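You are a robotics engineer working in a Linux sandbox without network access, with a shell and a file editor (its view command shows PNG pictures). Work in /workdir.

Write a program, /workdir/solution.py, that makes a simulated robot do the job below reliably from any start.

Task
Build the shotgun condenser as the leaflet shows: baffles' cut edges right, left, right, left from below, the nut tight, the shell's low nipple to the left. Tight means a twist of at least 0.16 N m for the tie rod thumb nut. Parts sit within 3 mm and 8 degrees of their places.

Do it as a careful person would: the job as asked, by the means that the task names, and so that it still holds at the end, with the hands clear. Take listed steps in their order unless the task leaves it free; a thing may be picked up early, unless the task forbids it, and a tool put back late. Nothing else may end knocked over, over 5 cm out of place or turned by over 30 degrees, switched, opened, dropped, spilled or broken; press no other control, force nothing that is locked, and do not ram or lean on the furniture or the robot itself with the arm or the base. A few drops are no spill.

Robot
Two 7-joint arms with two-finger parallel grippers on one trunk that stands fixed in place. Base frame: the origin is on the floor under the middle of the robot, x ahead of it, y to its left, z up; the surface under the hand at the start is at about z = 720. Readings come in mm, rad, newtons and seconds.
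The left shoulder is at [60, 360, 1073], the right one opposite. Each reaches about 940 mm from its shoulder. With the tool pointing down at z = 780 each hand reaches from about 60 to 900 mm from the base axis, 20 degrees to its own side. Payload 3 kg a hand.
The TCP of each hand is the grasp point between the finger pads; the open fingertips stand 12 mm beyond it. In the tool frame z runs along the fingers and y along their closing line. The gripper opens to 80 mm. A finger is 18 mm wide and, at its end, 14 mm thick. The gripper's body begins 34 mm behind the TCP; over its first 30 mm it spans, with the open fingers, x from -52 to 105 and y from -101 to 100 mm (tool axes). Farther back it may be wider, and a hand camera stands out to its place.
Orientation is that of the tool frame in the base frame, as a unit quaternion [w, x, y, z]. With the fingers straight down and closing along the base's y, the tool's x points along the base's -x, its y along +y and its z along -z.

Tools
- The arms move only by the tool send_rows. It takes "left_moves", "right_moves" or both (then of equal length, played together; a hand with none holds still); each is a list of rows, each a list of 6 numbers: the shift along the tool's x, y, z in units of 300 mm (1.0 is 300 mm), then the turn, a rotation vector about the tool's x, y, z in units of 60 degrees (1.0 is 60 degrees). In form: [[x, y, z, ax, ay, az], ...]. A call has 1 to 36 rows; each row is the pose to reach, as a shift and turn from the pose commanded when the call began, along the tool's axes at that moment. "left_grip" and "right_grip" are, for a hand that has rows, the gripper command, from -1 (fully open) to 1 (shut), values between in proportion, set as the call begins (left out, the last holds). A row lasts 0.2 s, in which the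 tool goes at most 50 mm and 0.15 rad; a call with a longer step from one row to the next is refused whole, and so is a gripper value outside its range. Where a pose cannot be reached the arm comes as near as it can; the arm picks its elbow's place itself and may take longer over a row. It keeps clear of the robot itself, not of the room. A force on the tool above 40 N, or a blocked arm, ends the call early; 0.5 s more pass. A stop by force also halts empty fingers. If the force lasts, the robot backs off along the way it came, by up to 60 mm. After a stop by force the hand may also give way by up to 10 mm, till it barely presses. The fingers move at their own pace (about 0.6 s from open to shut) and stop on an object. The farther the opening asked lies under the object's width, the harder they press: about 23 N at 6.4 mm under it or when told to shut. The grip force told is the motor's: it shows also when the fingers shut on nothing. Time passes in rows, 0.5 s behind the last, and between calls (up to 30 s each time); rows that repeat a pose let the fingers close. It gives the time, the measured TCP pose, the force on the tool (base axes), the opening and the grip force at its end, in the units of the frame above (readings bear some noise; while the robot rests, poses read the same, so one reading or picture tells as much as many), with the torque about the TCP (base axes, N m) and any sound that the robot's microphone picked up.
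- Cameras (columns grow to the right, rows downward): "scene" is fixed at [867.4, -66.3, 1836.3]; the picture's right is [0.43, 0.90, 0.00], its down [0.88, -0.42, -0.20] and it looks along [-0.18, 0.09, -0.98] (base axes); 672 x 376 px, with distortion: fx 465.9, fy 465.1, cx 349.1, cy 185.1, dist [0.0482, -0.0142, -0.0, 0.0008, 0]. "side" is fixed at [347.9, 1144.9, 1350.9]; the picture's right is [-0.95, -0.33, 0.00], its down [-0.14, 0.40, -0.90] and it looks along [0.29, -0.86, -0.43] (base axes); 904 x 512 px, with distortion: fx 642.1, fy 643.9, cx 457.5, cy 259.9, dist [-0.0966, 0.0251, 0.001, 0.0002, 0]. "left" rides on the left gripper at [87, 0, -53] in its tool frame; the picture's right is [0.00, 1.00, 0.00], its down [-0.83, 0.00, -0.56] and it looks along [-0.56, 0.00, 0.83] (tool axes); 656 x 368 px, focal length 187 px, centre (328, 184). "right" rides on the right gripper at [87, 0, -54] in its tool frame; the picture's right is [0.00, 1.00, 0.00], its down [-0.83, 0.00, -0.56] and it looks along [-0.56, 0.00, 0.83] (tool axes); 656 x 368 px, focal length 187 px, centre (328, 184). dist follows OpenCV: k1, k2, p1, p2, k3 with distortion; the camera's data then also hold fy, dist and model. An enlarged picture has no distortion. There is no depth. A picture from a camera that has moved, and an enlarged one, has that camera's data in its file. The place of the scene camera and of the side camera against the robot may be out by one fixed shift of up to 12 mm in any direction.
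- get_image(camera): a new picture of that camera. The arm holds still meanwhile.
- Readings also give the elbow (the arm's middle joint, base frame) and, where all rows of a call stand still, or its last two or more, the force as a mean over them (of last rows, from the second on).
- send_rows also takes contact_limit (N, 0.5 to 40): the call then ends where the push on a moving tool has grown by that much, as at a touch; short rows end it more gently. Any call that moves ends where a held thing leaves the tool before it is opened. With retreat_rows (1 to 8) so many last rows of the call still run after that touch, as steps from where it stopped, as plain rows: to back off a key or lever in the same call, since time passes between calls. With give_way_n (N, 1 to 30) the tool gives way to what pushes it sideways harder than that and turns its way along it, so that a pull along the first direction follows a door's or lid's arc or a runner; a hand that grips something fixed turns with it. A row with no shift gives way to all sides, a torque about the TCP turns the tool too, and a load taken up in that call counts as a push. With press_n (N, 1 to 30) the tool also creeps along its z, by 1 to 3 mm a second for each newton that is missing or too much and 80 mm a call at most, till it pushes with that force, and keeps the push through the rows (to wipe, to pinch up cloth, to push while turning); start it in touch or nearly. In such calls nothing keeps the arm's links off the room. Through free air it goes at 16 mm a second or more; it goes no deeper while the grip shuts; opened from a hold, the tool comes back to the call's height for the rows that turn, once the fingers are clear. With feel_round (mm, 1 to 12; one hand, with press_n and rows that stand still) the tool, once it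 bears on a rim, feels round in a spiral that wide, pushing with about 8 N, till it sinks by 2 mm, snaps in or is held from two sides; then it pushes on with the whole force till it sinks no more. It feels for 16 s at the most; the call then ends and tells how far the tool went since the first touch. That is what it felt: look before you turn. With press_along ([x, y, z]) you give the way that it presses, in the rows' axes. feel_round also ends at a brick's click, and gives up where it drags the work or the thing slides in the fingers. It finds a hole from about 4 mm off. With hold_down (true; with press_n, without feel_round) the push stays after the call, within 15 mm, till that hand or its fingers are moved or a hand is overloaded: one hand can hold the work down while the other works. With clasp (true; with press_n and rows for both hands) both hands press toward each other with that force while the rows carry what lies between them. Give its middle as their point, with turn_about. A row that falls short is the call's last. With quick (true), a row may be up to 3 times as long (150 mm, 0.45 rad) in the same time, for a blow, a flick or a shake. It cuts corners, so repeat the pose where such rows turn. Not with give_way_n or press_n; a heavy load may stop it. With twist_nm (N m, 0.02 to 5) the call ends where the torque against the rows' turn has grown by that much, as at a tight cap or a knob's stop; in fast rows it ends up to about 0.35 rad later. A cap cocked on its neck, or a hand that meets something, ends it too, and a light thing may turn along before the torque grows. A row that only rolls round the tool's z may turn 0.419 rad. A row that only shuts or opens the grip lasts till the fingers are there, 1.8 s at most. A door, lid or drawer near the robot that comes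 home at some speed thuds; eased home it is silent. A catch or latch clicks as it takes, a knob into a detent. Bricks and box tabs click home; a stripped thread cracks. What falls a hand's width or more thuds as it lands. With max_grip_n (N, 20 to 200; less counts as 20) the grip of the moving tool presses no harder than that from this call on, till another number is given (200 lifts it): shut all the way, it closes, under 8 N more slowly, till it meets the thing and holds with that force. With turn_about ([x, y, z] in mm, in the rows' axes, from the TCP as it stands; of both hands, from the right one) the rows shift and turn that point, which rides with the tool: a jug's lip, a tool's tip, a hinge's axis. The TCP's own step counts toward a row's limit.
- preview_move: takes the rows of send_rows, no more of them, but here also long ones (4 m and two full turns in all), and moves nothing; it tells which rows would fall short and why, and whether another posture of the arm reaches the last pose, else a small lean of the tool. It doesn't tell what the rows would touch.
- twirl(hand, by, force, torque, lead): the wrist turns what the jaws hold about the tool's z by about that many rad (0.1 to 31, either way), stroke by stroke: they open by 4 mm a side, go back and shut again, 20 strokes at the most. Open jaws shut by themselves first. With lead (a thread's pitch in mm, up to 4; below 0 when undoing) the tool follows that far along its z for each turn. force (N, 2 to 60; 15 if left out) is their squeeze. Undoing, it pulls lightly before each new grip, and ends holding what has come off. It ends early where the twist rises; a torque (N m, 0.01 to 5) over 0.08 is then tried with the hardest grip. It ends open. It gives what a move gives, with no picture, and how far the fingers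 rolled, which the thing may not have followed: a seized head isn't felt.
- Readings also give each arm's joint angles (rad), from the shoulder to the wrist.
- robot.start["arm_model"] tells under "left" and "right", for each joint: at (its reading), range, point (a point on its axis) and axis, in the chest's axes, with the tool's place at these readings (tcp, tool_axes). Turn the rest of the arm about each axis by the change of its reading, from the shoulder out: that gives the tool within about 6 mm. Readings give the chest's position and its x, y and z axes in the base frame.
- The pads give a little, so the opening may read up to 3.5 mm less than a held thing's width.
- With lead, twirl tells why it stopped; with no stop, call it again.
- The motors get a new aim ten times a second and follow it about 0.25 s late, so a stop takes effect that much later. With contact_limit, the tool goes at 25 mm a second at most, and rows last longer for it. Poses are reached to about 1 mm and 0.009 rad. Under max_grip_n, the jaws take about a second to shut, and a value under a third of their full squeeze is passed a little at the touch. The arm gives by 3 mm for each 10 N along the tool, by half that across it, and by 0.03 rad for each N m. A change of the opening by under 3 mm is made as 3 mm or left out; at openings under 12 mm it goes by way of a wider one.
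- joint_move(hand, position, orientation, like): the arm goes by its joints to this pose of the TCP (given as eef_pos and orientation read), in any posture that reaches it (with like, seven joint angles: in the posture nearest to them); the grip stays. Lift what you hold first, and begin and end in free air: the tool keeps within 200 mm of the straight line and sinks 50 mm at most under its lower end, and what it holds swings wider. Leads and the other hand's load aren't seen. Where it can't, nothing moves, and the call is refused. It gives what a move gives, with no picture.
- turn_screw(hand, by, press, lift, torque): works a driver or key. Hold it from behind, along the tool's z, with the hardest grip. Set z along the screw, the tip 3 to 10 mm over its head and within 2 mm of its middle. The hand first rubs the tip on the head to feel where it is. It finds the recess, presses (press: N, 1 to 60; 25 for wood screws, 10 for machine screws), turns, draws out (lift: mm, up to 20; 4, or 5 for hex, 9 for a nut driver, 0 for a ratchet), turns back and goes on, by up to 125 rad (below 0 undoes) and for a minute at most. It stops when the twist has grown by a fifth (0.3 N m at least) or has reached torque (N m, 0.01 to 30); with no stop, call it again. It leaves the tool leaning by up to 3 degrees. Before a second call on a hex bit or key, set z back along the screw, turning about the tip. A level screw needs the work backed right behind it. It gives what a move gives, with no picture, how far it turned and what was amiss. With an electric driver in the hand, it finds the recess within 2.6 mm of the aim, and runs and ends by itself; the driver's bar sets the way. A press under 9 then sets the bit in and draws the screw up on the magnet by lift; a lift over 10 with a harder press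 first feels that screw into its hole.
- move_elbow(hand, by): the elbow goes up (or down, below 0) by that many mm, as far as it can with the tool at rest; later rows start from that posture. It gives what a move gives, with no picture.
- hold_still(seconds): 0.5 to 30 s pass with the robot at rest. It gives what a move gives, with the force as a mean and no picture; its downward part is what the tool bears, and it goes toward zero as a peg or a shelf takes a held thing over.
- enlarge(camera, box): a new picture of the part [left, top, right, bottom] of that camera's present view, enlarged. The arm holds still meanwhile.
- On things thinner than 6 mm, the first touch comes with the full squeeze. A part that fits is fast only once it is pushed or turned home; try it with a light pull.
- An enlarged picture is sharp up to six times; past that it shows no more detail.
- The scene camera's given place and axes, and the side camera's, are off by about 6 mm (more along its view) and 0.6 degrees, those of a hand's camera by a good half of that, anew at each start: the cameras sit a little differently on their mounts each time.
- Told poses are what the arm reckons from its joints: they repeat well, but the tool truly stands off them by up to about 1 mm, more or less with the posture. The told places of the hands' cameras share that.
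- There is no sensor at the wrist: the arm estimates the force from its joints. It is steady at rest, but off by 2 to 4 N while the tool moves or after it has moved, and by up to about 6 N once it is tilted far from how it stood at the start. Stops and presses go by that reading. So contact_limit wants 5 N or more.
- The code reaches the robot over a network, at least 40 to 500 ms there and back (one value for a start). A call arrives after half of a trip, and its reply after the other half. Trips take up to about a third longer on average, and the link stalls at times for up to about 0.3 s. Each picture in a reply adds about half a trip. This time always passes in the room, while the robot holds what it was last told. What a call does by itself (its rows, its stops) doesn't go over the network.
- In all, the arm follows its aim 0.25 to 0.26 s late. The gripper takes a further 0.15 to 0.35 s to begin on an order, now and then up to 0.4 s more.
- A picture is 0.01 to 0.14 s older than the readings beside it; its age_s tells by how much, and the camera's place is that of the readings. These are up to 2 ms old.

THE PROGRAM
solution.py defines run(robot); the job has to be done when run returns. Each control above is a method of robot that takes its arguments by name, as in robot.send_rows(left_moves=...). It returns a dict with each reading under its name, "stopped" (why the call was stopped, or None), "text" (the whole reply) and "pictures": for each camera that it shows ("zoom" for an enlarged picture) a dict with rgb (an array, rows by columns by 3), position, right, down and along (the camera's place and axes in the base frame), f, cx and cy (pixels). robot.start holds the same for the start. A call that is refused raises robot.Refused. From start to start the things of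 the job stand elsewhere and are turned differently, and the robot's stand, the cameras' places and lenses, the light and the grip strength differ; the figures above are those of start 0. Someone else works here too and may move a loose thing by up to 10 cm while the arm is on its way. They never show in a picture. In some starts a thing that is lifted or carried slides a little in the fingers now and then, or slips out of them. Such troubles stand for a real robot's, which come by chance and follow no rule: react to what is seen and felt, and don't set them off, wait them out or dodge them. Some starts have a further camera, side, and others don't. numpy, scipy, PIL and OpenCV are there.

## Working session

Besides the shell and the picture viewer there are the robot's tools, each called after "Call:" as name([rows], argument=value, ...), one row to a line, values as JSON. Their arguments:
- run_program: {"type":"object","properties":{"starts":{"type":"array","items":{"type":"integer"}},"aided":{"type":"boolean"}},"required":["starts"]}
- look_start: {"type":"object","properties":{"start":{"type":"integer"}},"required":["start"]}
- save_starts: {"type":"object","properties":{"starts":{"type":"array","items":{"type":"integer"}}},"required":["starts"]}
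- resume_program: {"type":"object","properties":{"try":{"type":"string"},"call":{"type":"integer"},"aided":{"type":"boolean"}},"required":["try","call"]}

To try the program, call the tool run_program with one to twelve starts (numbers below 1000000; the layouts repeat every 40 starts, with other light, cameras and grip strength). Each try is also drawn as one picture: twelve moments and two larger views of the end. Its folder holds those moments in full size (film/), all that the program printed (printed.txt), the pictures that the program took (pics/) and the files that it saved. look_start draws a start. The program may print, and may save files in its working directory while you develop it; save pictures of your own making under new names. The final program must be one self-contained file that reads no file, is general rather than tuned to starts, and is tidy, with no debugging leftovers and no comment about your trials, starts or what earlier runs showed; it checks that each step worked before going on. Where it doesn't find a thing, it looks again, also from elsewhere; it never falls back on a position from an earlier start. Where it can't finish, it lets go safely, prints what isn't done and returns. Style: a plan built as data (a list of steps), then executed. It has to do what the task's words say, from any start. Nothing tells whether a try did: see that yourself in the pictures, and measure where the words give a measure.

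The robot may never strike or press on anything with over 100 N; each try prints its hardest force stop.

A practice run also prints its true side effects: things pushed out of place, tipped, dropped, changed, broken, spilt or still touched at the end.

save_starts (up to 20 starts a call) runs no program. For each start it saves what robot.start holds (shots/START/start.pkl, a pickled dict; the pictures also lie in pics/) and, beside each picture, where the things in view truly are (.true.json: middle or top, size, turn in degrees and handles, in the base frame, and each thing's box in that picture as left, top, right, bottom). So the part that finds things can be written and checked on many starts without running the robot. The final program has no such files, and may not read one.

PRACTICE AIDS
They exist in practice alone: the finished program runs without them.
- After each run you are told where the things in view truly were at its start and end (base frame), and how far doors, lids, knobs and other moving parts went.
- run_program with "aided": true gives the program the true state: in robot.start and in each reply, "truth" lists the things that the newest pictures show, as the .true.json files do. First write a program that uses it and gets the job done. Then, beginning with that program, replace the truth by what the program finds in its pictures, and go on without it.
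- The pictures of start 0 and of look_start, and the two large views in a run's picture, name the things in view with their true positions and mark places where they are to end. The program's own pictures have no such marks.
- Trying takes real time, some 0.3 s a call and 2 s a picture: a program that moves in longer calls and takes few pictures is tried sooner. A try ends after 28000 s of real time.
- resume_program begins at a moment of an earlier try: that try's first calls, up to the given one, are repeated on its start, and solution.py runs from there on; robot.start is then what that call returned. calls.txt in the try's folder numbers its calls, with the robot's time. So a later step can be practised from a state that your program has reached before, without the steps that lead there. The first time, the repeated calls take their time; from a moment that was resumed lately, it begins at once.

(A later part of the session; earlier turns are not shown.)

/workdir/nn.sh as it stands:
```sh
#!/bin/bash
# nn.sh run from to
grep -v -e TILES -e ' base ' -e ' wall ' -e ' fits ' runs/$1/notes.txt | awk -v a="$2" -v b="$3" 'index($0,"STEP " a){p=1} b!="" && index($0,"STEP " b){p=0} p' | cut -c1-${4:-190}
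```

Call:
run_program(starts=[4,10,15,18,20,22,24,25,26,2,7,27])

```text
start 4: the program ran to its end; ended at 933 s after 461 calls; force stops 0; side effects: none; picture: runs/016_start4/film.png
truly, at the start (base frame, mm): vapour tube middle [715.0, 315.0, 783.0], turned -90.0 degrees; vapour tube middle [715.0, 255.0, 783.0], turned -90.0 degrees; vapour tube middle [715.0, 195.0, 783.0], turned -90.0 degrees; vapour tube middle [715.0, 135.0, 783.0], turned -90.0 degrees; brass spacer middle [564.0, 384.0, 727.0], turned 3.0 degrees; cut baffle middle [635.0, 336.0, 745.0], turned -90.0 degrees; brass spacer middle [564.0, 299.0, 739.0], turned -84.0 degrees; cut baffle middle [635.0, 245.0, 745.0], turned 90.0 degrees; brass spacer middle [494.0, 340.0, 739.0], turned 47.0 degrees; cut baffle middle [635.0, 176.0, 745.0], turned -90.0 degrees; brass spacer middle [596.0, 132.0, 739.0], turned 117.0 degrees; cut baffle middle [635.0, 85.0, 745.0], turned 90.0 degrees; brass spacer middle [543.0, -65.0, 739.0], turned 150.0 degrees; brass tube sheet middle [575.0, -235.0, 747.0], turned -90.0 degrees; condenser shell middle [844.0, -288.0, 747.0], turned 87.0 degrees; inlet cone middle [722.0, -420.0, 766.0], turned -95.0 degrees
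truly, at the end (base frame, mm): vapour tube middle [624.0, -56.0, 819.0], turned -60.0 degrees; vapour tube middle [624.0, -34.0, 820.0], turned -123.0 degrees; vapour tube middle [646.0, -34.0, 820.0], turned 165.0 degrees; vapour tube middle [646.0, -56.0, 819.0], turned -135.0 degrees; brass spacer middle [635.0, -45.0, 857.0], turned -158.0 degrees; cut baffle middle [635.0, -39.0, 831.0], turned -90.0 degrees; brass spacer middle [635.0, -45.0, 822.0], turned -39.0 degrees; cut baffle middle [635.0, -50.0, 848.0], turned 89.0 degrees; brass spacer middle [635.0, -44.0, 805.0], turned 61.0 degrees; cut baffle middle [635.0, -39.0, 796.0], turned -90.0 degrees; brass spacer middle [635.0, -45.0, 787.0], turned 160.0 degrees; cut baffle middle [635.0, -50.0, 814.0], turned 90.0 degrees; brass spacer middle [635.0, -45.0, 840.0], turned 150.0 degrees; brass tube sheet middle [636.0, -45.0, 868.0], turned -91.0 degrees; condenser shell middle [635.0, -45.0, 820.0], turned -91.0 degrees; inlet cone middle [635.0, -45.0, 889.0], turned -86.0 degrees
cone: stopped in row 20 (right hand): the held thing left the tool; the commanded pose is now the measured one
Done.

start 10: the program ran to its end; ended at 1279 s after 502 calls; force stops 0; side effects: none; picture: runs/016_start10/film.png
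truly, at the start (base frame, mm): vapour tube middle [665.0, 265.0, 783.0], turned -90.0 degrees; vapour tube middle [665.0, 205.0, 783.0], turned -90.0 degrees; vapour tube middle [665.0, 145.0, 783.0], turned -90.0 degrees; vapour tube middle [665.0, 85.0, 783.0], turned -90.0 degrees; brass spacer middle [494.0, 315.0, 739.0], turned 97.0 degrees; cut baffle middle [585.0, 286.0, 745.0], turned -90.0 degrees; brass spacer middle [451.0, 359.0, 727.0], turned -153.0 degrees; cut baffle middle [585.0, 195.0, 745.0], turned 90.0 degrees; brass spacer middle [548.0, 243.0, 739.0], turned -74.0 degrees; cut baffle middle [585.0, 126.0, 745.0], turned -90.0 degrees; brass spacer middle [497.0, -31.0, 739.0], turned 131.0 degrees; cut baffle middle [585.0, 35.0, 745.0], turned 90.0 degrees; brass spacer middle [487.0, -120.0, 739.0], turned 155.0 degrees; brass tube sheet middle [525.0, -285.0, 747.0], turned -90.0 degrees; condenser shell middle [816.0, -397.0, 747.0], turned -95.0 degrees; inlet cone middle [639.0, -497.0, 766.0], turned -107.0 degrees
truly, at the end (base frame, mm): vapour tube middle [574.0, -84.0, 819.0], turned -120.0 degrees; vapour tube middle [596.0, -84.0, 819.0], turned 165.0 degrees; vapour tube middle [596.0, -106.0, 819.0], turned -123.0 degrees; vapour tube middle [574.0, -106.0, 819.0], turned -30.0 degrees; brass spacer middle [585.0, -95.0, 822.0], turned 99.0 degrees; cut baffle middle [585.0, -89.0, 831.0], turned -90.0 degrees; brass spacer middle [585.0, -95.0, 805.0], turned -156.0 degrees; cut baffle middle [585.0, -100.0, 849.0], turned 89.0 degrees; brass spacer middle [584.0, -95.0, 787.0], turned -87.0 degrees; cut baffle middle [585.0, -89.0, 796.0], turned -90.0 degrees; brass spacer middle [585.0, -95.0, 840.0], turned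 157.0 degrees; cut baffle middle [585.0, -101.0, 814.0], turned 89.0 degrees; brass spacer middle [585.0, -95.0, 857.0], turned 171.0 degrees; brass tube sheet middle [585.0, -94.0, 868.0], turned -91.0 degrees; condenser shell middle [585.0, -95.0, 820.0], turned -89.0 degrees; inlet cone middle [585.0, -95.0, 889.0], turned -64.0 degrees
tube 2: stopped in row 10 (left hand): the held thing left the tool; the commanded pose is now the measured one
baffle 3, cut edge right: stopped in row 11 (left hand): the held thing left the tool; the commanded pose is now the measured one
Done.

start 15: the program ran to its end; ended at 964 s after 447 calls; force stops 0; side effects: none; picture: runs/016_start15/film.png
truly, at the start (base frame, mm): vapour tube middle [665.0, 315.0, 783.0], turned -90.0 degrees; vapour tube middle [665.0, 255.0, 783.0], turned -90.0 degrees; vapour tube middle [665.0, 195.0, 783.0], turned -90.0 degrees; vapour tube middle [665.0, 135.0, 783.0], turned -90.0 degrees; brass spacer middle [463.0, 298.0, 739.0], turned 163.0 degrees; cut baffle middle [585.0, 336.0, 745.0], turned -90.0 degrees; brass spacer middle [656.0, 396.0, 727.0], turned 60.0 degrees; cut baffle middle [585.0, 244.0, 745.0], turned 90.0 degrees; brass spacer middle [561.0, 408.0, 727.0], turned -176.0 degrees; cut baffle middle [585.0, 176.0, 745.0], turned -90.0 degrees; brass spacer middle [505.0, 169.0, 739.0], turned -90.0 degrees; cut baffle middle [585.0, 84.0, 745.0], turned 90.0 degrees; brass spacer middle [509.0, 94.0, 739.0], turned 21.0 degrees; brass tube sheet middle [525.0, -235.0, 747.0], turned -90.0 degrees; condenser shell middle [650.0, -265.0, 784.0], turned -90.0 degrees; inlet cone middle [550.0, -418.0, 766.0], turned 139.0 degrees
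truly, at the end (base frame, mm): vapour tube middle [596.0, -56.0, 820.0], turned -150.0 degrees; vapour tube middle [574.0, -34.0, 820.0], turned -121.0 degrees; vapour tube middle [596.0, -34.0, 820.0], turned 165.0 degrees; vapour tube middle [574.0, -56.0, 820.0], turned -45.0 degrees; brass spacer middle [585.0, -45.0, 840.0], turned 155.0 degrees; cut baffle middle [585.0, -40.0, 831.0], turned -92.0 degrees; brass spacer middle [585.0, -45.0, 857.0], turned -26.0 degrees; cut baffle middle [585.0, -51.0, 848.0], turned 86.0 degrees; brass spacer middle [585.0, -45.0, 805.0], turned -175.0 degrees; cut baffle middle [585.0, -40.0, 796.0], turned -89.0 degrees; brass spacer middle [585.0, -45.0, 822.0], turned -69.0 degrees; cut baffle middle [585.0, -51.0, 814.0], turned 91.0 degrees; brass spacer middle [585.0, -45.0, 787.0], turned 53.0 degrees; brass tube sheet middle [585.0, -45.0, 868.0], turned -92.0 degrees; condenser shell middle [585.0, -45.0, 820.0], turned -89.0 degrees; inlet cone middle [585.0, -45.0, 889.0], turned 174.0 degrees
spacer 3: stopped in row 7 (left hand): the held thing left the tool; the commanded pose is now the measured one
spacer 3: the spacer is no longer where it was
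Done.

start 18: the program ran to its end; ended at 985 s after 409 calls; force stops 0; side effects: none; picture: runs/016_start18/film.png
truly, at the start (base frame, mm): vapour tube middle [665.0, 215.0, 783.0], turned -90.0 degrees; vapour tube middle [665.0, 155.0, 783.0], turned -90.0 degrees; vapour tube middle [665.0, 95.0, 783.0], turned -90.0 degrees; vapour tube middle [665.0, 35.0, 783.0], turned -90.0 degrees; brass spacer middle [505.0, 323.0, 727.0], turned 114.0 degrees; cut baffle middle [585.0, 236.0, 745.0], turned -90.0 degrees; brass spacer middle [447.0, 304.0, 727.0], turned -103.0 degrees; cut baffle middle [585.0, 145.0, 745.0], turned 90.0 degrees; brass spacer middle [680.0, 271.0, 739.0], turned 104.0 degrees; cut baffle middle [585.0, 76.0, 745.0], turned -90.0 degrees; brass spacer middle [530.0, 11.0, 739.0], turned 154.0 degrees; cut baffle middle [585.0, -15.0, 745.0], turned 90.0 degrees; brass spacer middle [525.0, -22.0, 739.0], turned 114.0 degrees; brass tube sheet middle [525.0, -335.0, 747.0], turned -90.0 degrees; condenser shell middle [709.0, -375.0, 784.0], turned 129.0 degrees; inlet cone middle [471.0, -411.0, 766.0], turned 169.0 degrees
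truly, at the end (base frame, mm): vapour tube middle [596.0, -134.0, 819.0], turned 165.0 degrees; vapour tube middle [574.0, -156.0, 819.0], turned -46.0 degrees; vapour tube middle [574.0, -134.0, 820.0], turned -105.0 degrees; vapour tube middle [596.0, -156.0, 819.0], turned -104.0 degrees; brass spacer middle [585.0, -145.0, 805.0], turned 112.0 degrees; cut baffle middle [585.0, -139.0, 831.0], turned -91.0 degrees; brass spacer middle [586.0, -145.0, 857.0], turned -44.0 degrees; cut baffle middle [585.0, -151.0, 848.0], turned 89.0 degrees; brass spacer middle [585.0, -145.0, 840.0], turned 111.0 degrees; cut baffle middle [585.0, -139.0, 796.0], turned -91.0 degrees; brass spacer middle [585.0, -145.0, 822.0], turned -177.0 degrees; cut baffle middle [585.0, -151.0, 814.0], turned 89.0 degrees; brass spacer middle [585.0, -145.0, 787.0], turned 144.0 degrees; brass tube sheet middle [586.0, -145.0, 868.0], turned -92.0 degrees; condenser shell middle [585.0, -145.0, 820.0], turned -91.0 degrees; inlet cone middle [585.0, -145.0, 889.0], turned -176.0 degrees
thumb nut tight: the arm fell short
thumb nut tight: the arm fell short
Done.

start 20: the program ran to its end; ended at 986 s after 437 calls; force stops 0; side effects: none; picture: runs/016_start20/film.png
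truly, at the start (base frame, mm): vapour tube middle [765.0, 365.0, 783.0], turned -90.0 degrees; vapour tube middle [765.0, 305.0, 783.0], turned -90.0 degrees; vapour tube middle [765.0, 245.0, 783.0], turned -90.0 degrees; vapour tube middle [765.0, 185.0, 783.0], turned -90.0 degrees; brass spacer middle [761.0, 403.0, 739.0], turned -30.0 degrees; cut baffle middle [685.0, 386.0, 745.0], turned -90.0 degrees; brass spacer middle [541.0, 342.0, 739.0], turned 35.0 degrees; cut baffle middle [685.0, 294.0, 745.0], turned 90.0 degrees; brass spacer middle [599.0, 402.0, 739.0], turned 71.0 degrees; cut baffle middle [685.0, 226.0, 745.0], turned -90.0 degrees; brass spacer middle [605.0, 219.0, 739.0], turned -90.0 degrees; cut baffle middle [685.0, 134.0, 745.0], turned 90.0 degrees; brass spacer middle [598.0, 102.0, 739.0], turned 79.0 degrees; brass tube sheet middle [625.0, -185.0, 747.0], turned -90.0 degrees; condenser shell middle [776.0, -268.0, 784.0], turned 78.0 degrees; inlet cone middle [664.0, -382.0, 766.0], turned -117.0 degrees
truly, at the end (base frame, mm): vapour tube middle [696.0, 16.0, 820.0], turned 151.0 degrees; vapour tube middle [674.0, -6.0, 820.0], turned -60.0 degrees; vapour tube middle [674.0, 16.0, 820.0], turned -121.0 degrees; vapour tube middle [696.0, -6.0, 820.0], turned -135.0 degrees; brass spacer middle [685.0, 5.0, 857.0], turned 3.0 degrees; cut baffle middle [685.0, 11.0, 831.0], turned -92.0 degrees; brass spacer middle [685.0, 5.0, 805.0], turned 32.0 degrees; cut baffle middle [685.0, -1.0, 814.0], turned 89.0 degrees; brass spacer middle [685.0, 5.0, 840.0], turned 65.0 degrees; cut baffle middle [685.0, 11.0, 796.0], turned -89.0 degrees; brass spacer middle [685.0, 5.0, 787.0], turned -66.0 degrees; cut baffle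 middle [685.0, 0.0, 848.0], turned 88.0 degrees; brass spacer middle [685.0, 5.0, 822.0], turned 111.0 degrees; brass tube sheet middle [686.0, 5.0, 868.0], turned -93.0 degrees; condenser shell middle [685.0, 5.0, 820.0], turned -89.0 degrees; inlet cone middle [685.0, 5.0, 889.0], turned -87.0 degrees
Done.

start 22: the program ran to its end; ended at 898 s after 403 calls; force stops 0; side effects: none; picture: runs/016_start22/film.png
truly, at the start (base frame, mm): vapour tube middle [715.0, 365.0, 783.0], turned -90.0 degrees; vapour tube middle [715.0, 305.0, 783.0], turned -90.0 degrees; vapour tube middle [715.0, 245.0, 783.0], turned -90.0 degrees; vapour tube middle [715.0, 185.0, 783.0], turned -90.0 degrees; brass spacer middle [527.0, 461.0, 727.0], turned -5.0 degrees; cut baffle middle [635.0, 386.0, 745.0], turned -90.0 degrees; brass spacer middle [602.0, 471.0, 727.0], turned -44.0 degrees; cut baffle middle [635.0, 295.0, 745.0], turned 90.0 degrees; brass spacer middle [715.0, 468.0, 727.0], turned -161.0 degrees; cut baffle middle [635.0, 226.0, 745.0], turned -90.0 degrees; brass spacer middle [555.0, 219.0, 739.0], turned -90.0 degrees; cut baffle middle [635.0, 135.0, 745.0], turned 90.0 degrees; brass spacer middle [533.0, 104.0, 739.0], turned 102.0 degrees; brass tube sheet middle [575.0, -185.0, 747.0], turned -90.0 degrees; condenser shell middle [700.0, -215.0, 784.0], turned -90.0 degrees; inlet cone middle [801.0, -229.0, 754.0], turned 87.0 degrees
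truly, at the end (base frame, mm): vapour tube middle [646.0, -6.0, 819.0], turned -135.0 degrees; vapour tube middle [624.0, -6.0, 819.0], turned -60.0 degrees; vapour tube middle [624.0, 16.0, 819.0], turned -121.0 degrees; vapour tube middle [646.0, 16.0, 820.0], turned 165.0 degrees; brass spacer middle [635.0, 5.0, 822.0], turned -23.0 degrees; cut baffle middle [635.0, 10.0, 831.0], turned -91.0 degrees; brass spacer middle [635.0, 5.0, 840.0], turned -59.0 degrees; cut baffle middle [635.0, -1.0, 849.0], turned 89.0 degrees; brass spacer middle [635.0, 5.0, 857.0], turned -177.0 degrees; cut baffle middle [635.0, 11.0, 796.0], turned -92.0 degrees; brass spacer middle [635.0, 5.0, 787.0], turned -69.0 degrees; cut baffle middle [635.0, 0.0, 814.0], turned 89.0 degrees; brass spacer middle [635.0, 5.0, 805.0], turned 129.0 degrees; brass tube sheet middle [635.0, 5.0, 868.0], turned -92.0 degrees; condenser shell middle [635.0, 5.0, 820.0], turned -90.0 degrees; inlet cone middle [635.0, 5.0, 889.0], turned 102.0 degrees
Done.

start 24: the program ran to its end; ended at 911 s after 432 calls; force stops 0; side effects: none; picture: runs/016_start24/film.png
truly, at the start (base frame, mm): vapour tube middle [765.0, 215.0, 783.0], turned -90.0 degrees; vapour tube middle [765.0, 155.0, 783.0], turned -90.0 degrees; vapour tube middle [765.0, 95.0, 783.0], turned -90.0 degrees; vapour tube middle [765.0, 35.0, 783.0], turned -90.0 degrees; brass spacer middle [678.0, 317.0, 727.0], turned -8.0 degrees; cut baffle middle [685.0, 236.0, 745.0], turned -90.0 degrees; brass spacer middle [555.0, 160.0, 739.0], turned -94.0 degrees; cut baffle middle [685.0, 145.0, 745.0], turned 90.0 degrees; brass spacer middle [554.0, 115.0, 739.0], turned 50.0 degrees;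 cut baffle middle [685.0, 76.0, 745.0], turned -90.0 degrees; brass spacer middle [604.0, -107.0, 739.0], turned 4.0 degrees; cut baffle middle [685.0, -15.0, 745.0], turned 90.0 degrees; brass spacer middle [581.0, -58.0, 739.0], turned 141.0 degrees; brass tube sheet middle [625.0, -335.0, 747.0], turned -90.0 degrees; condenser shell middle [766.0, -420.0, 784.0], turned -168.0 degrees; inlet cone middle [610.0, -423.0, 766.0], turned 158.0 degrees
truly, at the end (base frame, mm): vapour tube middle [696.0, -156.0, 819.0], turned -134.0 degrees; vapour tube middle [696.0, -134.0, 819.0], turned -60.0 degrees; vapour tube middle [674.0, -155.0, 819.0], turned -59.0 degrees; vapour tube middle [674.0, -134.0, 819.0], turned -105.0 degrees; brass spacer middle [685.0, -144.0, 787.0], turned -3.0 degrees; cut baffle middle [685.0, -139.0, 831.0], turned -91.0 degrees; brass spacer middle [685.0, -145.0, 840.0], turned -79.0 degrees; cut baffle middle [685.0, -150.0, 848.0], turned 90.0 degrees; brass spacer middle [685.0, -145.0, 805.0], turned 81.0 degrees; cut baffle middle [685.0, -139.0, 796.0], turned -90.0 degrees; brass spacer middle [685.0, -145.0, 857.0], turned 22.0 degrees; cut baffle middle [685.0, -150.0, 814.0], turned 91.0 degrees; brass spacer middle [685.0, -145.0, 822.0], turned -175.0 degrees; brass tube sheet middle [685.0, -144.0, 868.0], turned -91.0 degrees; condenser shell middle [685.0, -145.0, 820.0], turned -90.0 degrees; inlet cone middle [685.0, -145.0, 889.0], turned 172.0 degrees
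Done.

start 25: the program ran to its end; ended at 1252 s after 595 calls; force stops 0; side effects: none; picture: runs/016_start25/film.png
truly, at the start (base frame, mm): vapour tube middle [715.0, 215.0, 783.0], turned -90.0 degrees; vapour tube middle [715.0, 155.0, 783.0], turned -90.0 degrees; vapour tube middle [715.0, 95.0, 783.0], turned -90.0 degrees; vapour tube middle [715.0, 35.0, 783.0], turned -90.0 degrees; brass spacer middle [521.0, 190.0, 739.0], turned -68.0 degrees; cut baffle middle [635.0, 236.0, 745.0], turned -90.0 degrees; brass spacer middle [730.0, 285.0, 727.0], turned 147.0 degrees; cut baffle middle [635.0, 145.0, 745.0], turned 90.0 degrees; brass spacer middle [612.0, 186.0, 739.0], turned -115.0 degrees; cut baffle middle [635.0, 76.0, 745.0], turned -90.0 degrees; brass spacer middle [586.0, -2.0, 739.0], turned 171.0 degrees; cut baffle middle [635.0, -15.0, 745.0], turned 90.0 degrees; brass spacer middle [533.0, -62.0, 739.0], turned -91.0 degrees; brass tube sheet middle [575.0, -335.0, 747.0], turned -90.0 degrees; condenser shell middle [806.0, -397.0, 772.0], turned 23.0 degrees; inlet cone middle [496.0, -416.0, 766.0], turned 123.0 degrees
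truly, at the end (base frame, mm): vapour tube middle [646.0, -156.0, 819.0], turned -119.0 degrees; vapour tube middle [646.0, -134.0, 820.0], turned -60.0 degrees; vapour tube middle [625.0, -134.0, 819.0], turned -120.0 degrees; vapour tube middle [624.0, -156.0, 819.0], turned -15.0 degrees; brass spacer middle [635.0, -145.0, 840.0], turned -55.0 degrees; cut baffle middle [635.0, -139.0, 831.0], turned -91.0 degrees; brass spacer middle [635.0, -145.0, 857.0], turned -114.0 degrees; cut baffle middle [635.0, -151.0, 849.0], turned 87.0 degrees; brass spacer middle [635.0, -145.0, 805.0], turned -44.0 degrees; cut baffle middle [635.0, -139.0, 796.0], turned -89.0 degrees; brass spacer middle [635.0, -145.0, 787.0], turned -156.0 degrees; cut baffle middle [635.0, -150.0, 814.0], turned 89.0 degrees; brass spacer middle [635.0, -145.0, 822.0], turned -46.0 degrees; brass tube sheet middle [636.0, -145.0, 868.0], turned -92.0 degrees; condenser shell middle [635.0, -145.0, 820.0], turned -91.0 degrees; inlet cone middle [635.0, -145.0, 889.0], turned 137.0 degrees
tube 1: the part has not gone on
tube 1: the arm fell short
baffle 3, cut edge right: stopped in row 6 (left hand): the held thing left the tool; the commanded pose is now the measured one
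shell, low nipple left: stopped in row 13 (right hand): the held thing left the tool; the commanded pose is now the measured one
Done.

start 26: the program ran to its end; ended at 1114 s after 439 calls; force stops 0; side effects: none; picture: runs/016_start26/film.png
truly, at the start (base frame, mm): vapour tube middle [815.0, 415.0, 783.0], turned -90.0 degrees; vapour tube middle [815.0, 355.0, 783.0], turned -90.0 degrees; vapour tube middle [815.0, 295.0, 783.0], turned -90.0 degrees; vapour tube middle [815.0, 235.0, 783.0], turned -90.0 degrees; brass spacer middle [609.0, 372.0, 739.0], turned 140.0 degrees; cut baffle middle [735.0, 436.0, 745.0], turned -90.0 degrees; brass spacer middle [784.0, 500.0, 727.0], turned -77.0 degrees; cut baffle middle [735.0, 345.0, 745.0], turned 90.0 degrees; brass spacer middle [693.0, 499.0, 727.0], turned 95.0 degrees; cut baffle middle [735.0, 276.0, 745.0], turned -90.0 degrees; brass spacer middle [677.0, 222.0, 739.0], turned 78.0 degrees; cut baffle middle [735.0, 185.0, 745.0], turned 90.0 degrees; brass spacer middle [641.0, 27.0, 739.0], turned -54.0 degrees; brass tube sheet middle [675.0, -135.0, 747.0], turned -90.0 degrees; condenser shell middle [800.0, -165.0, 784.0], turned -90.0 degrees; inlet cone middle [891.0, -316.0, 760.0], turned -48.0 degrees
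truly, at the end (base frame, mm): vapour tube middle [746.0, 44.0, 819.0], turned -159.0 degrees; vapour tube middle [746.0, 66.0, 820.0], turned 150.0 degrees; vapour tube middle [724.0, 44.0, 820.0], turned -60.0 degrees; vapour tube middle [724.0, 67.0, 820.0], turned -121.0 degrees; brass spacer middle [736.0, 55.0, 787.0], turned 141.0 degrees; cut baffle middle [735.0, 61.0, 831.0], turned -91.0 degrees; brass spacer middle [736.0, 55.0, 857.0], turned -159.0 degrees; cut baffle middle [735.0, 50.0, 814.0], turned 90.0 degrees; brass spacer middle [735.0, 55.0, 840.0], turned 22.0 degrees; cut baffle middle [735.0, 61.0, 796.0], turned -90.0 degrees; brass spacer middle [735.0, 55.0, 805.0], turned 93.0 degrees; cut baffle middle [735.0, 50.0, 848.0], turned 89.0 degrees; brass spacer middle [735.0, 55.0, 822.0], turned -54.0 degrees; brass tube sheet middle [735.0, 56.0, 868.0], turned -92.0 degrees; condenser shell middle [735.0, 56.0, 820.0], turned -89.0 degrees; inlet cone middle [735.0, 56.0, 889.0], turned -17.0 degrees
tube 2: stopped in row 9 (left hand): the held thing left the tool; the commanded pose is now the measured one
cone: stopped in row 15 (right hand): the held thing left the tool; the commanded pose is now the measured one
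Done.

start 2: the program ran to its end; ended at 1543 s after 642 calls; force stops 0; side effects: none; picture: runs/016_start2/film.png
truly, at the start (base frame, mm): vapour tube middle [665.0, 365.0, 783.0], turned -90.0 degrees; vapour tube middle [665.0, 305.0, 783.0], turned -90.0 degrees; vapour tube middle [665.0, 245.0, 783.0], turned -90.0 degrees; vapour tube middle [665.0, 185.0, 783.0], turned -90.0 degrees; brass spacer middle [481.0, 256.0, 739.0], turned 110.0 degrees; cut baffle middle [585.0, 386.0, 745.0], turned -90.0 degrees; brass spacer middle [683.0, 416.0, 739.0], turned -68.0 degrees; cut baffle middle [585.0, 294.0, 745.0], turned 90.0 degrees; brass spacer middle [472.0, 414.0, 739.0], turned -94.0 degrees; cut baffle middle [585.0, 226.0, 745.0], turned -90.0 degrees; brass spacer middle [494.0, 202.0, 739.0], turned 171.0 degrees; cut baffle middle [585.0, 134.0, 745.0], turned 90.0 degrees; brass spacer middle [575.0, 182.0, 739.0], turned -128.0 degrees; brass tube sheet middle [525.0, -185.0, 747.0], turned -90.0 degrees; condenser shell middle [650.0, -215.0, 784.0], turned -90.0 degrees; inlet cone middle [455.0, -264.0, 766.0], turned -40.0 degrees
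truly, at the end (base frame, mm): vapour tube middle [596.0, 16.0, 819.0], turned 149.0 degrees; vapour tube middle [574.0, 16.0, 819.0], turned 137.0 degrees; vapour tube middle [574.0, -6.0, 819.0], turned -44.0 degrees; vapour tube middle [596.0, -6.0, 819.0], turned -134.0 degrees; brass spacer middle [585.0, 5.0, 802.0], turned 122.0 degrees; cut baffle middle [585.0, 11.0, 829.0], turned -91.0 degrees; brass spacer middle [585.0, 5.0, 820.0], turned -68.0 degrees; cut baffle middle [585.0, -1.0, 846.0], turned 89.0 degrees; brass spacer middle [585.0, 5.0, 837.0], turned -113.0 degrees; cut baffle middle [588.0, 76.0, 749.0], turned -90.0 degrees; brass spacer middle [585.0, 5.0, 855.0], turned 158.0 degrees; cut baffle middle [585.0, -1.0, 811.0], turned 89.0 degrees; brass spacer middle [585.0, 5.0, 787.0], turned -37.0 degrees; brass tube sheet middle [585.0, 5.0, 865.0], turned -90.0 degrees; condenser shell middle [585.0, 5.0, 820.0], turned 90.0 degrees; inlet cone middle [586.0, 5.0, 889.0], turned -26.0 degrees
tube 4: injected drop
tube 4: the part has not gone on
baffle 1, cut edge right: injected drop
spacer 4: injected drop
thumb nut on the rod: injected drop
shell, low nipple left: injected drop
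shell, low nipple left: the shell is not on its seat
Done.

start 7: the program ran to its end; ended at 1510 s after 695 calls; force stops 0; side effects: none; picture: runs/016_start7/film.png
truly, at the start (base frame, mm): vapour tube middle [715.0, 215.0, 783.0], turned -90.0 degrees; vapour tube middle [715.0, 155.0, 783.0], turned -90.0 degrees; vapour tube middle [715.0, 95.0, 783.0], turned -90.0 degrees; vapour tube middle [715.0, 35.0, 783.0], turned -90.0 degrees; brass spacer middle [570.0, 262.0, 739.0], turned 69.0 degrees; cut baffle middle [635.0, 236.0, 745.0], turned -90.0 degrees; brass spacer middle [698.0, 274.0, 739.0], turned -158.0 degrees; cut baffle middle [635.0, 145.0, 745.0], turned 90.0 degrees; brass spacer middle [545.0, 295.0, 727.0], turned -37.0 degrees; cut baffle middle [635.0, 76.0, 745.0], turned -90.0 degrees; brass spacer middle [555.0, 69.0, 739.0], turned -90.0 degrees; cut baffle middle [635.0, -15.0, 745.0], turned 90.0 degrees; brass spacer middle [560.0, 31.0, 739.0], turned 39.0 degrees; brass tube sheet middle [575.0, -335.0, 747.0], turned -90.0 degrees; condenser shell middle [809.0, -454.0, 772.0], turned -165.0 degrees; inlet cone middle [788.0, -546.0, 760.0], turned -82.0 degrees
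truly, at the end (base frame, mm): vapour tube middle [646.0, -156.0, 820.0], turned -120.0 degrees; vapour tube middle [646.0, -134.0, 819.0], turned 137.0 degrees; vapour tube middle [624.0, -134.0, 819.0], turned -118.0 degrees; vapour tube middle [624.0, -156.0, 819.0], turned -31.0 degrees; brass spacer middle [635.0, -145.0, 787.0], turned 84.0 degrees; cut baffle middle [635.0, -139.0, 796.0], turned -90.0 degrees; brass spacer middle [635.0, -145.0, 805.0], turned -170.0 degrees; cut baffle middle [635.0, -150.0, 813.0], turned 90.0 degrees; brass spacer middle [635.0, -145.0, 842.0], turned 52.0 degrees; cut baffle middle [635.0, -139.0, 833.0], turned -91.0 degrees; brass spacer middle [622.0, -83.0, 755.0], turned -85.0 degrees; cut baffle middle [635.0, -150.0, 831.0], turned 89.0 degrees; brass spacer middle [635.0, -145.0, 822.0], turned 127.0 degrees; brass tube sheet middle [575.0, -335.0, 747.0], turned -90.0 degrees; condenser shell middle [809.0, -454.0, 772.0], turned -165.0 degrees; inlet cone middle [788.0, -546.0, 760.0], turned -82.0 degrees
tube 1: injected drop
tube 2: injected drop
spacer 1: injected drop
spacer 1: the spacer is not on its seat
baffle 1, cut edge right: injected drop
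baffle 4, cut edge left: no baffle is to be seen
baffle 4, cut edge left: no baffle is to be seen
Not done: baffle 4, cut edge left, spacer 5, tube sheet, thumb nut on the rod, thumb nut tight, shell, low nipple left, cone

start 27: the program ran to its end; ended at 1509 s after 709 calls; force stops 0; side effects: none; picture: runs/016_start27/film.png
truly, at the start (base frame, mm): vapour tube middle [665.0, 265.0, 783.0], turned -90.0 degrees; vapour tube middle [665.0, 205.0, 783.0], turned -90.0 degrees; vapour tube middle [665.0, 145.0, 783.0], turned -90.0 degrees; vapour tube middle [665.0, 85.0, 783.0], turned -90.0 degrees; brass spacer middle [484.0, 336.0, 727.0], turned -119.0 degrees; cut baffle middle [585.0, 286.0, 745.0], turned -90.0 degrees; brass spacer middle [466.0, 140.0, 739.0], turned -42.0 degrees; cut baffle middle [585.0, 195.0, 745.0], turned 90.0 degrees; brass spacer middle [590.0, 345.0, 727.0], turned -87.0 degrees; cut baffle middle [585.0, 126.0, 745.0], turned -90.0 degrees; brass spacer middle [505.0, 119.0, 739.0], turned -90.0 degrees; cut baffle middle [585.0, 35.0, 745.0], turned 90.0 degrees; brass spacer middle [503.0, 85.0, 739.0], turned 25.0 degrees; brass tube sheet middle [525.0, -285.0, 747.0], turned -90.0 degrees; condenser shell middle [698.0, -354.0, 784.0], turned -150.0 degrees; inlet cone middle [701.0, -539.0, 760.0], turned -123.0 degrees
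truly, at the end (base frame, mm): vapour tube middle [574.0, -105.0, 819.0], turned -45.0 degrees; vapour tube middle [596.0, -84.0, 819.0], turned 134.0 degrees; vapour tube middle [574.0, -83.0, 820.0], turned -61.0 degrees; vapour tube middle [596.0, -106.0, 819.0], turned -106.0 degrees; brass spacer middle [585.0, -95.0, 857.0], turned -22.0 degrees; cut baffle middle [585.0, -100.0, 848.0], turned 88.0 degrees; brass spacer middle [585.0, -94.0, 805.0], turned -15.0 degrees; cut baffle middle [585.0, -89.0, 831.0], turned -93.0 degrees; brass spacer middle [585.0, -95.0, 840.0], turned 3.0 degrees; cut baffle middle [585.0, -89.0, 796.0], turned -92.0 degrees; brass spacer middle [585.0, -95.0, 787.0], turned -55.0 degrees; cut baffle middle [585.0, -100.0, 814.0], turned 88.0 degrees; brass spacer middle [585.0, -94.0, 822.0], turned 83.0 degrees; brass tube sheet middle [585.0, -95.0, 868.0], turned -92.0 degrees; condenser shell middle [585.0, -95.0, 820.0], turned -89.0 degrees; inlet cone middle [585.0, -95.0, 889.0], turned -43.0 degrees
tube 1: injected drop
tube 2: injected drop
tube 3: injected drop
tube 3: the tube is not on its seat
spacer 1: injected drop
baffle 3, cut edge right: injected drop
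baffle 4, cut edge left: injected drop
tube sheet: injected drop
shell, low nipple left: injected drop
shell, low nipple left: the shell is no longer where it was
shell, low nipple left: the part has not gone on
cone: injected drop
Done.
```

```bash
cd /workdir; ./nn.sh 016_start2 "baffle 1" "baffle 2" 200 | grep -v -e leads -e convey | head -30; echo; ./nn.sh 016_start2 "shell" "cone" 200 | grep -v -e leads -e convey -e "confirm shell 0.[0-4]" | head -50
```

```text
 494.1 c254 p113 STEP baffle 1, cut edge right
 494.1 c254 p113 choose 5.25 left [-0.0 215.3 12.0 0.0 0.0 -179.9] pick [-90.00 -0.00 0.00] hold [0.00 0.00 5.00] 0 open 61.7 drop [-90.00 -0.00 0.00] [0.00 0.00 125.00] seat 0
 501.6 c256 p114 confirm baffle 0.82 [-0.0 215.3 12.0 0.0 0.0 -179.9] -> [-0.6 215.1 12.0 0.0 0.0 -180.0]
 507.8 c258 p114 gap 48.6 40.9
 513.0 c260 p114 TOLD send_rows ['heard: thud']
 513.0 c260 p114 INJECT row 14 of 16
 513.0 c260 p114 MISHAP injected drop
 513.0 c260 p114 AT [0.00 -0.00 174.00] low 172
 515.9 c264 p115 seat 0.30[-0.1 -0.1 -1.6 0.1 -0.8 0.4] 0.30[-0.1 -0.1 -2.0 1.0 -1.1 0.7]
 521.7 c268 p116 seat 0.36[0.1 0.3 -2.0 0.2 -0.8 -0.3] 0.25[0.1 -0.3 -2.3 0.8 0.2 1.4]
 531.7 c273 p117 seat 0.20[-0.1 0.3 -1.8 -0.5 1.6 -0.7] 0.20[-0.0 0.3 -2.1 -0.5 0.4 -1.3]
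 531.7 c273 p117 STEP spacer 2
 531.7 c273 p117 choose 5.41 left [-104.1 251.1 0.0 0.0 -0.0 -0.0] pick [-15.00 0.00 0.00] hold [0.00 0.00 17.00] 0 open 26.4 drop [0.00 -0.00 0.00] [0.00 0.00 140.50] seat 0
 546.3 c276 p118 confirm spacer 0.92 [-104.1 251.1 0.0 0.0 -0.0 -0.0] -> [-105.1 251.1 0.0 0.0 -0.0 0.0]
 551.2 c278 p118 gap 14.3 41.0
 556.9 c282 p119 miss [0.60 0.45 6.31] [0.06 -0.11 -0.08]
 562.4 c283 p119 lowered -0.0 [-1.3, -0.5, -0.9]
 562.4 c284 p120 still held 0.89
 566.2 c289 p121 seat 0.85[-0.2 0.0 -2.0 -0.2 -0.7 0.0] 0.89[-0.0 -0.0 -2.6 -0.2 -0.5 0.0]

1345.2 c561 p206 STEP shell, low nipple left
1345.2 c561 p206 choose 8.93 right [66.4 -219.9 -0.0 -0.0 -0.0 -0.1] pick [15.00 0.00 -0.00] hold [0.00 0.00 99.00] 0 open 66.4 drop [15.00 -0.00 0.00] [0.00 0.00 36.00] seat 0
1356.3 c564 p207 confirm shell 0.81 [66.4 -219.9 -0.0 -0.0 -0.0 -0.1] -> [67.6 -219.7 -2.2 -0.3 -0.1 1.0]
1356.3 c564 p207 choose 9.18 right [67.6 -219.7 -2.2 -0.3 -0.1 1.0] pick [16.00 -0.00 -0.00] hold [0.00 0.00 99.00] 0 open 66.4 drop [15.00 -0.00 0.00] [0.00 0.00 36.00] seat 0
1365.5 c566 p207 gap 54.2 40.5
1371.4 c568 p207 TOLD send_rows ['heard: thud']
1371.4 c568 p207 INJECT row 17 of 19
1371.4 c568 p207 MISHAP injected drop
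1371.4 c568 p207 AT [-2.00 -1.00 220.00] low 168
1374.6 c572 p208 seat 0.12[-0.1 0.2 1.0 0.1 0.1 -0.8] 0.13[-0.2 0.2 1.3 0.1 0.0 10.0]
1379.9 c576 p209 seat 0.06[0.3 0.2 -1.1 -0.7 -0.6 0.2] 0.17[0.8 0.8 2.5 0.6 -0.4 -1.2]
1386.1 c579 p210 seat 0.06[-0.1 0.0 1.4 -0.0 1.1 1.4] 0.08[-0.7 -0.3 2.5 -0.3 0.4 12.3]
1386.1 c579 p210 MISHAP the shell is not on its seat
1396.5 c586 p214 confirm shell 0.81 [74.3 -149.2 26.9 14.5 89.2 -14.5] -> [75.2 -149.7 26.9 -4.9 91.8 -35.5]
1423.7 c590 p217 confirm shell 0.74 [75.2 -149.7 26.9 -4.9 91.8 -35.5] -> [74.1 -149.7 27.7 -4.5 91.8 -34.9]
1423.7 c590 p217 choose 100.42 right [74.1 -149.7 27.7 -4.5 91.8 -34.9] pick [-20.00 -20.00 -0.00] hold [-3.40 -1.60 96.40] 70 open 66.4 drop [60.00 70.00 -0.00] [30.00 -140.00 0.00] upright 0
1435.6 c592 p218 confirm shell 0.75 [74.1 -149.7 27.7 -4.5 91.8 -34.9] -> [73.7 -149.4 27.2 -5.4 91.9 -36.2]
1442.5 c594 p218 gap 53.9 41.4
1449.1 c597 p219 miss [3.13 5.35 19.96] [2.82 -1.30 0.36]
1452.5 c600 p220 miss [0.30 0.70 0.01] [0.03 -0.35 0.46]
1456.7 c601 p220 lowered -0.59 [-0.7, -0.6, 3.9]
1456.7 c603 p221 still held 0.76
1462.5 c605 p221 choose 9.55 right [30.0 -140.0 0.0 0.0 -0.0 34.8] pick [35.00 0.00 -0.00] hold [0.00 0.00 99.00] 0 open 66.4 drop [-0.00 -0.00 0.00] [0.00 0.00 36.00] seat 0
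1469.8 c607 p222 confirm shell 0.78 [30.0 -140.0 0.0 0.0 -0.0 34.8] -> [30.7 -141.0 -0.0 -0.0 -0.0 34.5]
1477.1 c609 p222 gap 54.2 40.9
1481.0 c613 p223 miss [-0.88 -0.71 18.95] [-0.17 0.22 0.51]
1485.2 c617 p224 miss [0.26 -0.03 0.06] [0.17 -0.13 -0.22]
1501.7 c619 p224 lowered -0.15 [-2.9, -1.8, 4.7]
1501.7 c621 p225 still held 0.79
1506.7 c625 p226 seat 0.80[0.4 0.0 -0.2 -0.1 0.0 0.1] 0.80[0.4 0.0 -0.2 -0.1 0.0 0.1]
```

```bash
cd /workdir && ./nn.sh 016_start7 "spacer 1" "baffle 4" 180 | grep -v -e leads -e convey -e "confirm .* 0.[0-5]" -e miss -e " gap " -e twist -e "still held" | head -70
```

```text
 303.9 c192 p92 STEP spacer 1
 303.9 c192 p92 choose -7.55 left [-79.8 213.3 0.0 -0.0 -0.0 -0.0] pick [-30.00 0.00 0.00] hold [0.00 0.00 17.00] 0 open 26.4 drop [-0.00 -0.00 0.00] [0.00 0.00 140.50] seat 0
 322.5 c198 p93 TOLD send_rows ['heard: thud']
 322.5 c198 p93 INJECT row 17 of 19
 322.5 c198 p93 MISHAP injected drop
 322.5 c198 p93 AT [-0.00 0.00 173.00] low 166
 324.5 c203 p94 seat -0.05[-0.0 0.0 -0.3 -0.1 -0.1 -0.0] -0.05[-0.0 -0.1 96.7 -0.5 -0.9 -0.0]
 329.4 c207 p95 seat -0.02[-0.1 0.0 0.2 -0.9 -0.4 0.0] 0.09[-0.1 0.1 79.3 0.4 1.6 -0.0]
 334.4 c211 p96 seat -0.20[0.0 0.1 -0.0 -0.0 0.8 -0.0] 0.13[0.2 0.0 95.3 -1.5 0.2 0.1]
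 334.4 c211 p96 MISHAP the spacer is not on its seat
 360.2 c229 p110 confirm spacer 0.95 [-12.6 60.8 16.0 -0.0 -0.0 -0.0] -> [-12.3 62.1 16.0 -0.0 -0.0 -0.0]
 360.2 c229 p110 choose 5.81 left [-64.8 405.7 0.0 0.0 -0.0 -0.0] pick [-15.00 0.00 0.00] hold [0.00 0.00 17.00] 0 open 26.4 drop [0.00 -0.00 0.00] [0.00 0.00 140.50] seat 0
 385.7 c242 p113 lowered 0.0 [-0.2, 1.0, -0.1]
 389.0 c249 p115 seat 0.77[0.0 -0.1 0.4 0.1 0.1 -0.0] 0.77[0.0 -0.1 0.4 0.1 0.1 -0.0]
 389.0 c249 p115 STEP baffle 1, cut edge right
 389.0 c249 p115 choose 4.48 left [0.1 214.2 12.0 0.0 -0.0 -179.9] pick [-90.00 0.00 0.00] hold [0.00 0.00 5.00] 0 open 61.7 drop [-90.00 -0.00 0.00] [0.00 0.00 125.00] seat 0
 408.4 c255 p116 INJECT row 10 of 16
 408.4 c255 p116 MISHAP injected drop
 408.4 c255 p116 AT [0.00 83.00 143.00] low 142
 434.5 c265 p122 confirm baffle 0.98 [0.2 134.1 12.0 -0.0 -0.0 -0.0] -> [1.0 131.7 19.5 -0.1 -24.8 -178.0]
 434.5 c267 p124 confirm spacer 0.94 [-12.3 62.1 16.0 -0.0 -0.0 -0.0] -> [-12.2 60.9 16.0 -0.0 -0.0 -0.0]
 434.5 c267 p124 REVIEW moved []
 471.3 c289 p144 choose 5.04 left [-0.1 373.8 12.0 -0.0 -0.0 -179.9] pick [-90.00 0.00 -0.00] hold [0.00 0.00 5.00] 0 open 61.7 drop [-90.00 -0.00 0.00] [0.00 0.00 125.00] seat 0
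 542.2 c302 p147 lowered -0.0 [-1.1, -0.7, -1.3]
 544.9 c307 p148 seat 0.72[-0.2 -0.2 -0.0 -0.1 0.1 0.4] 0.72[-0.2 -0.1 -0.0 -0.1 0.1 0.4]
 544.9 c307 p148 STEP spacer 2
 544.9 c307 p148 choose 5.94 left [63.0 417.8 0.0 -0.0 -0.0 -0.0] pick [-15.00 0.00 0.00] hold [0.00 0.00 17.00] 0 open 26.4 drop [0.00 -0.00 0.00] [0.00 0.00 140.50] seat 0
 568.0 c316 p150 lowered 0.0 [-0.8, 0.3, -0.3]
 571.5 c323 p152 seat 0.80[0.0 -0.1 0.4 0.2 -0.3 0.0] 0.80[0.1 -0.1 0.2 0.2 -0.3 0.0]
 571.5 c323 p152 STEP baffle 2, cut edge left
 571.5 c323 p152 choose 12.92 left [0.0 294.1 12.0 -0.0 0.0 0.1] pick [-75.00 0.00 -0.00] hold [0.00 0.00 5.00] 0 open 61.7 drop [-75.00 -0.00 0.00] [0.00 0.00 125.00] seat 0
 599.2 c336 p155 lowered 0.0 [-0.7, -1.5, -0.9]
 602.0 c341 p156 seat 0.70[0.2 0.4 -0.0 0.2 0.0 0.3] 0.71[0.2 0.4 -0.0 0.2 0.0 0.3]
 602.0 c341 p156 STEP spacer 3
 602.0 c341 p156 choose 7.92 left [-74.5 175.2 0.0 -0.0 -0.0 -0.0] pick [-90.00 0.00 0.00] hold [0.00 0.00 17.00] 0 open 26.4 drop [0.00 -0.00 0.00] [0.00 0.00 140.50] seat 0
 621.9 c350 p158 lowered 0.0 [-0.4, -0.8, 0.3]
 625.3 c357 p160 seat 0.84[0.0 0.1 -0.2 -0.7 0.1 -0.0] 0.84[0.0 0.0 -0.3 -0.7 0.1 -0.0]
 625.3 c357 p160 STEP baffle 3, cut edge right
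 625.3 c357 p160 choose 8.25 left [1.0 131.7 19.5 -0.1 -24.8 -178.0] pick [-90.00 16.00 -0.00] hold [0.00 0.00 5.00] 0 open 61.7 drop [-90.00 -0.00 0.00] [0.00 0.00 125.00] seat 0
 630.8 c359 p161 choose 4.32 left [0.9 134.6 14.3 -0.0 0.4 -179.9] pick [-90.00 -0.00 -0.00] hold [0.00 0.00 5.00] 0 open 61.7 drop [-90.00 -0.00 0.00] [0.00 0.00 125.00] seat 0
 657.4 c372 p164 lowered 0.0 [-0.4, 0.8, -0.7]
 660.5 c377 p165 seat 0.73[0.0 0.1 2.0 -0.1 0.0 -1.0] 0.74[0.0 0.0 2.0 -0.1 0.0 -1.0]
 660.5 c377 p165 STEP spacer 4
 660.5 c377 p165 choose 8.94 left [-89.7 438.4 -12.0 0.0 -0.0 -0.0] pick [-90.00 -0.00 0.00] hold [0.00 0.00 17.00] 0 open 26.4 drop [0.00 -0.00 0.00] [0.00 0.00 140.50] seat 0
 682.5 c386 p167 lowered 0.0 [-0.8, -0.3, -0.2]
 685.8 c393 p169 seat 0.78[0.4 0.3 1.5 -0.1 0.1 0.0] 0.77[0.4 0.3 1.7 -0.2 0.1 -0.0]
```

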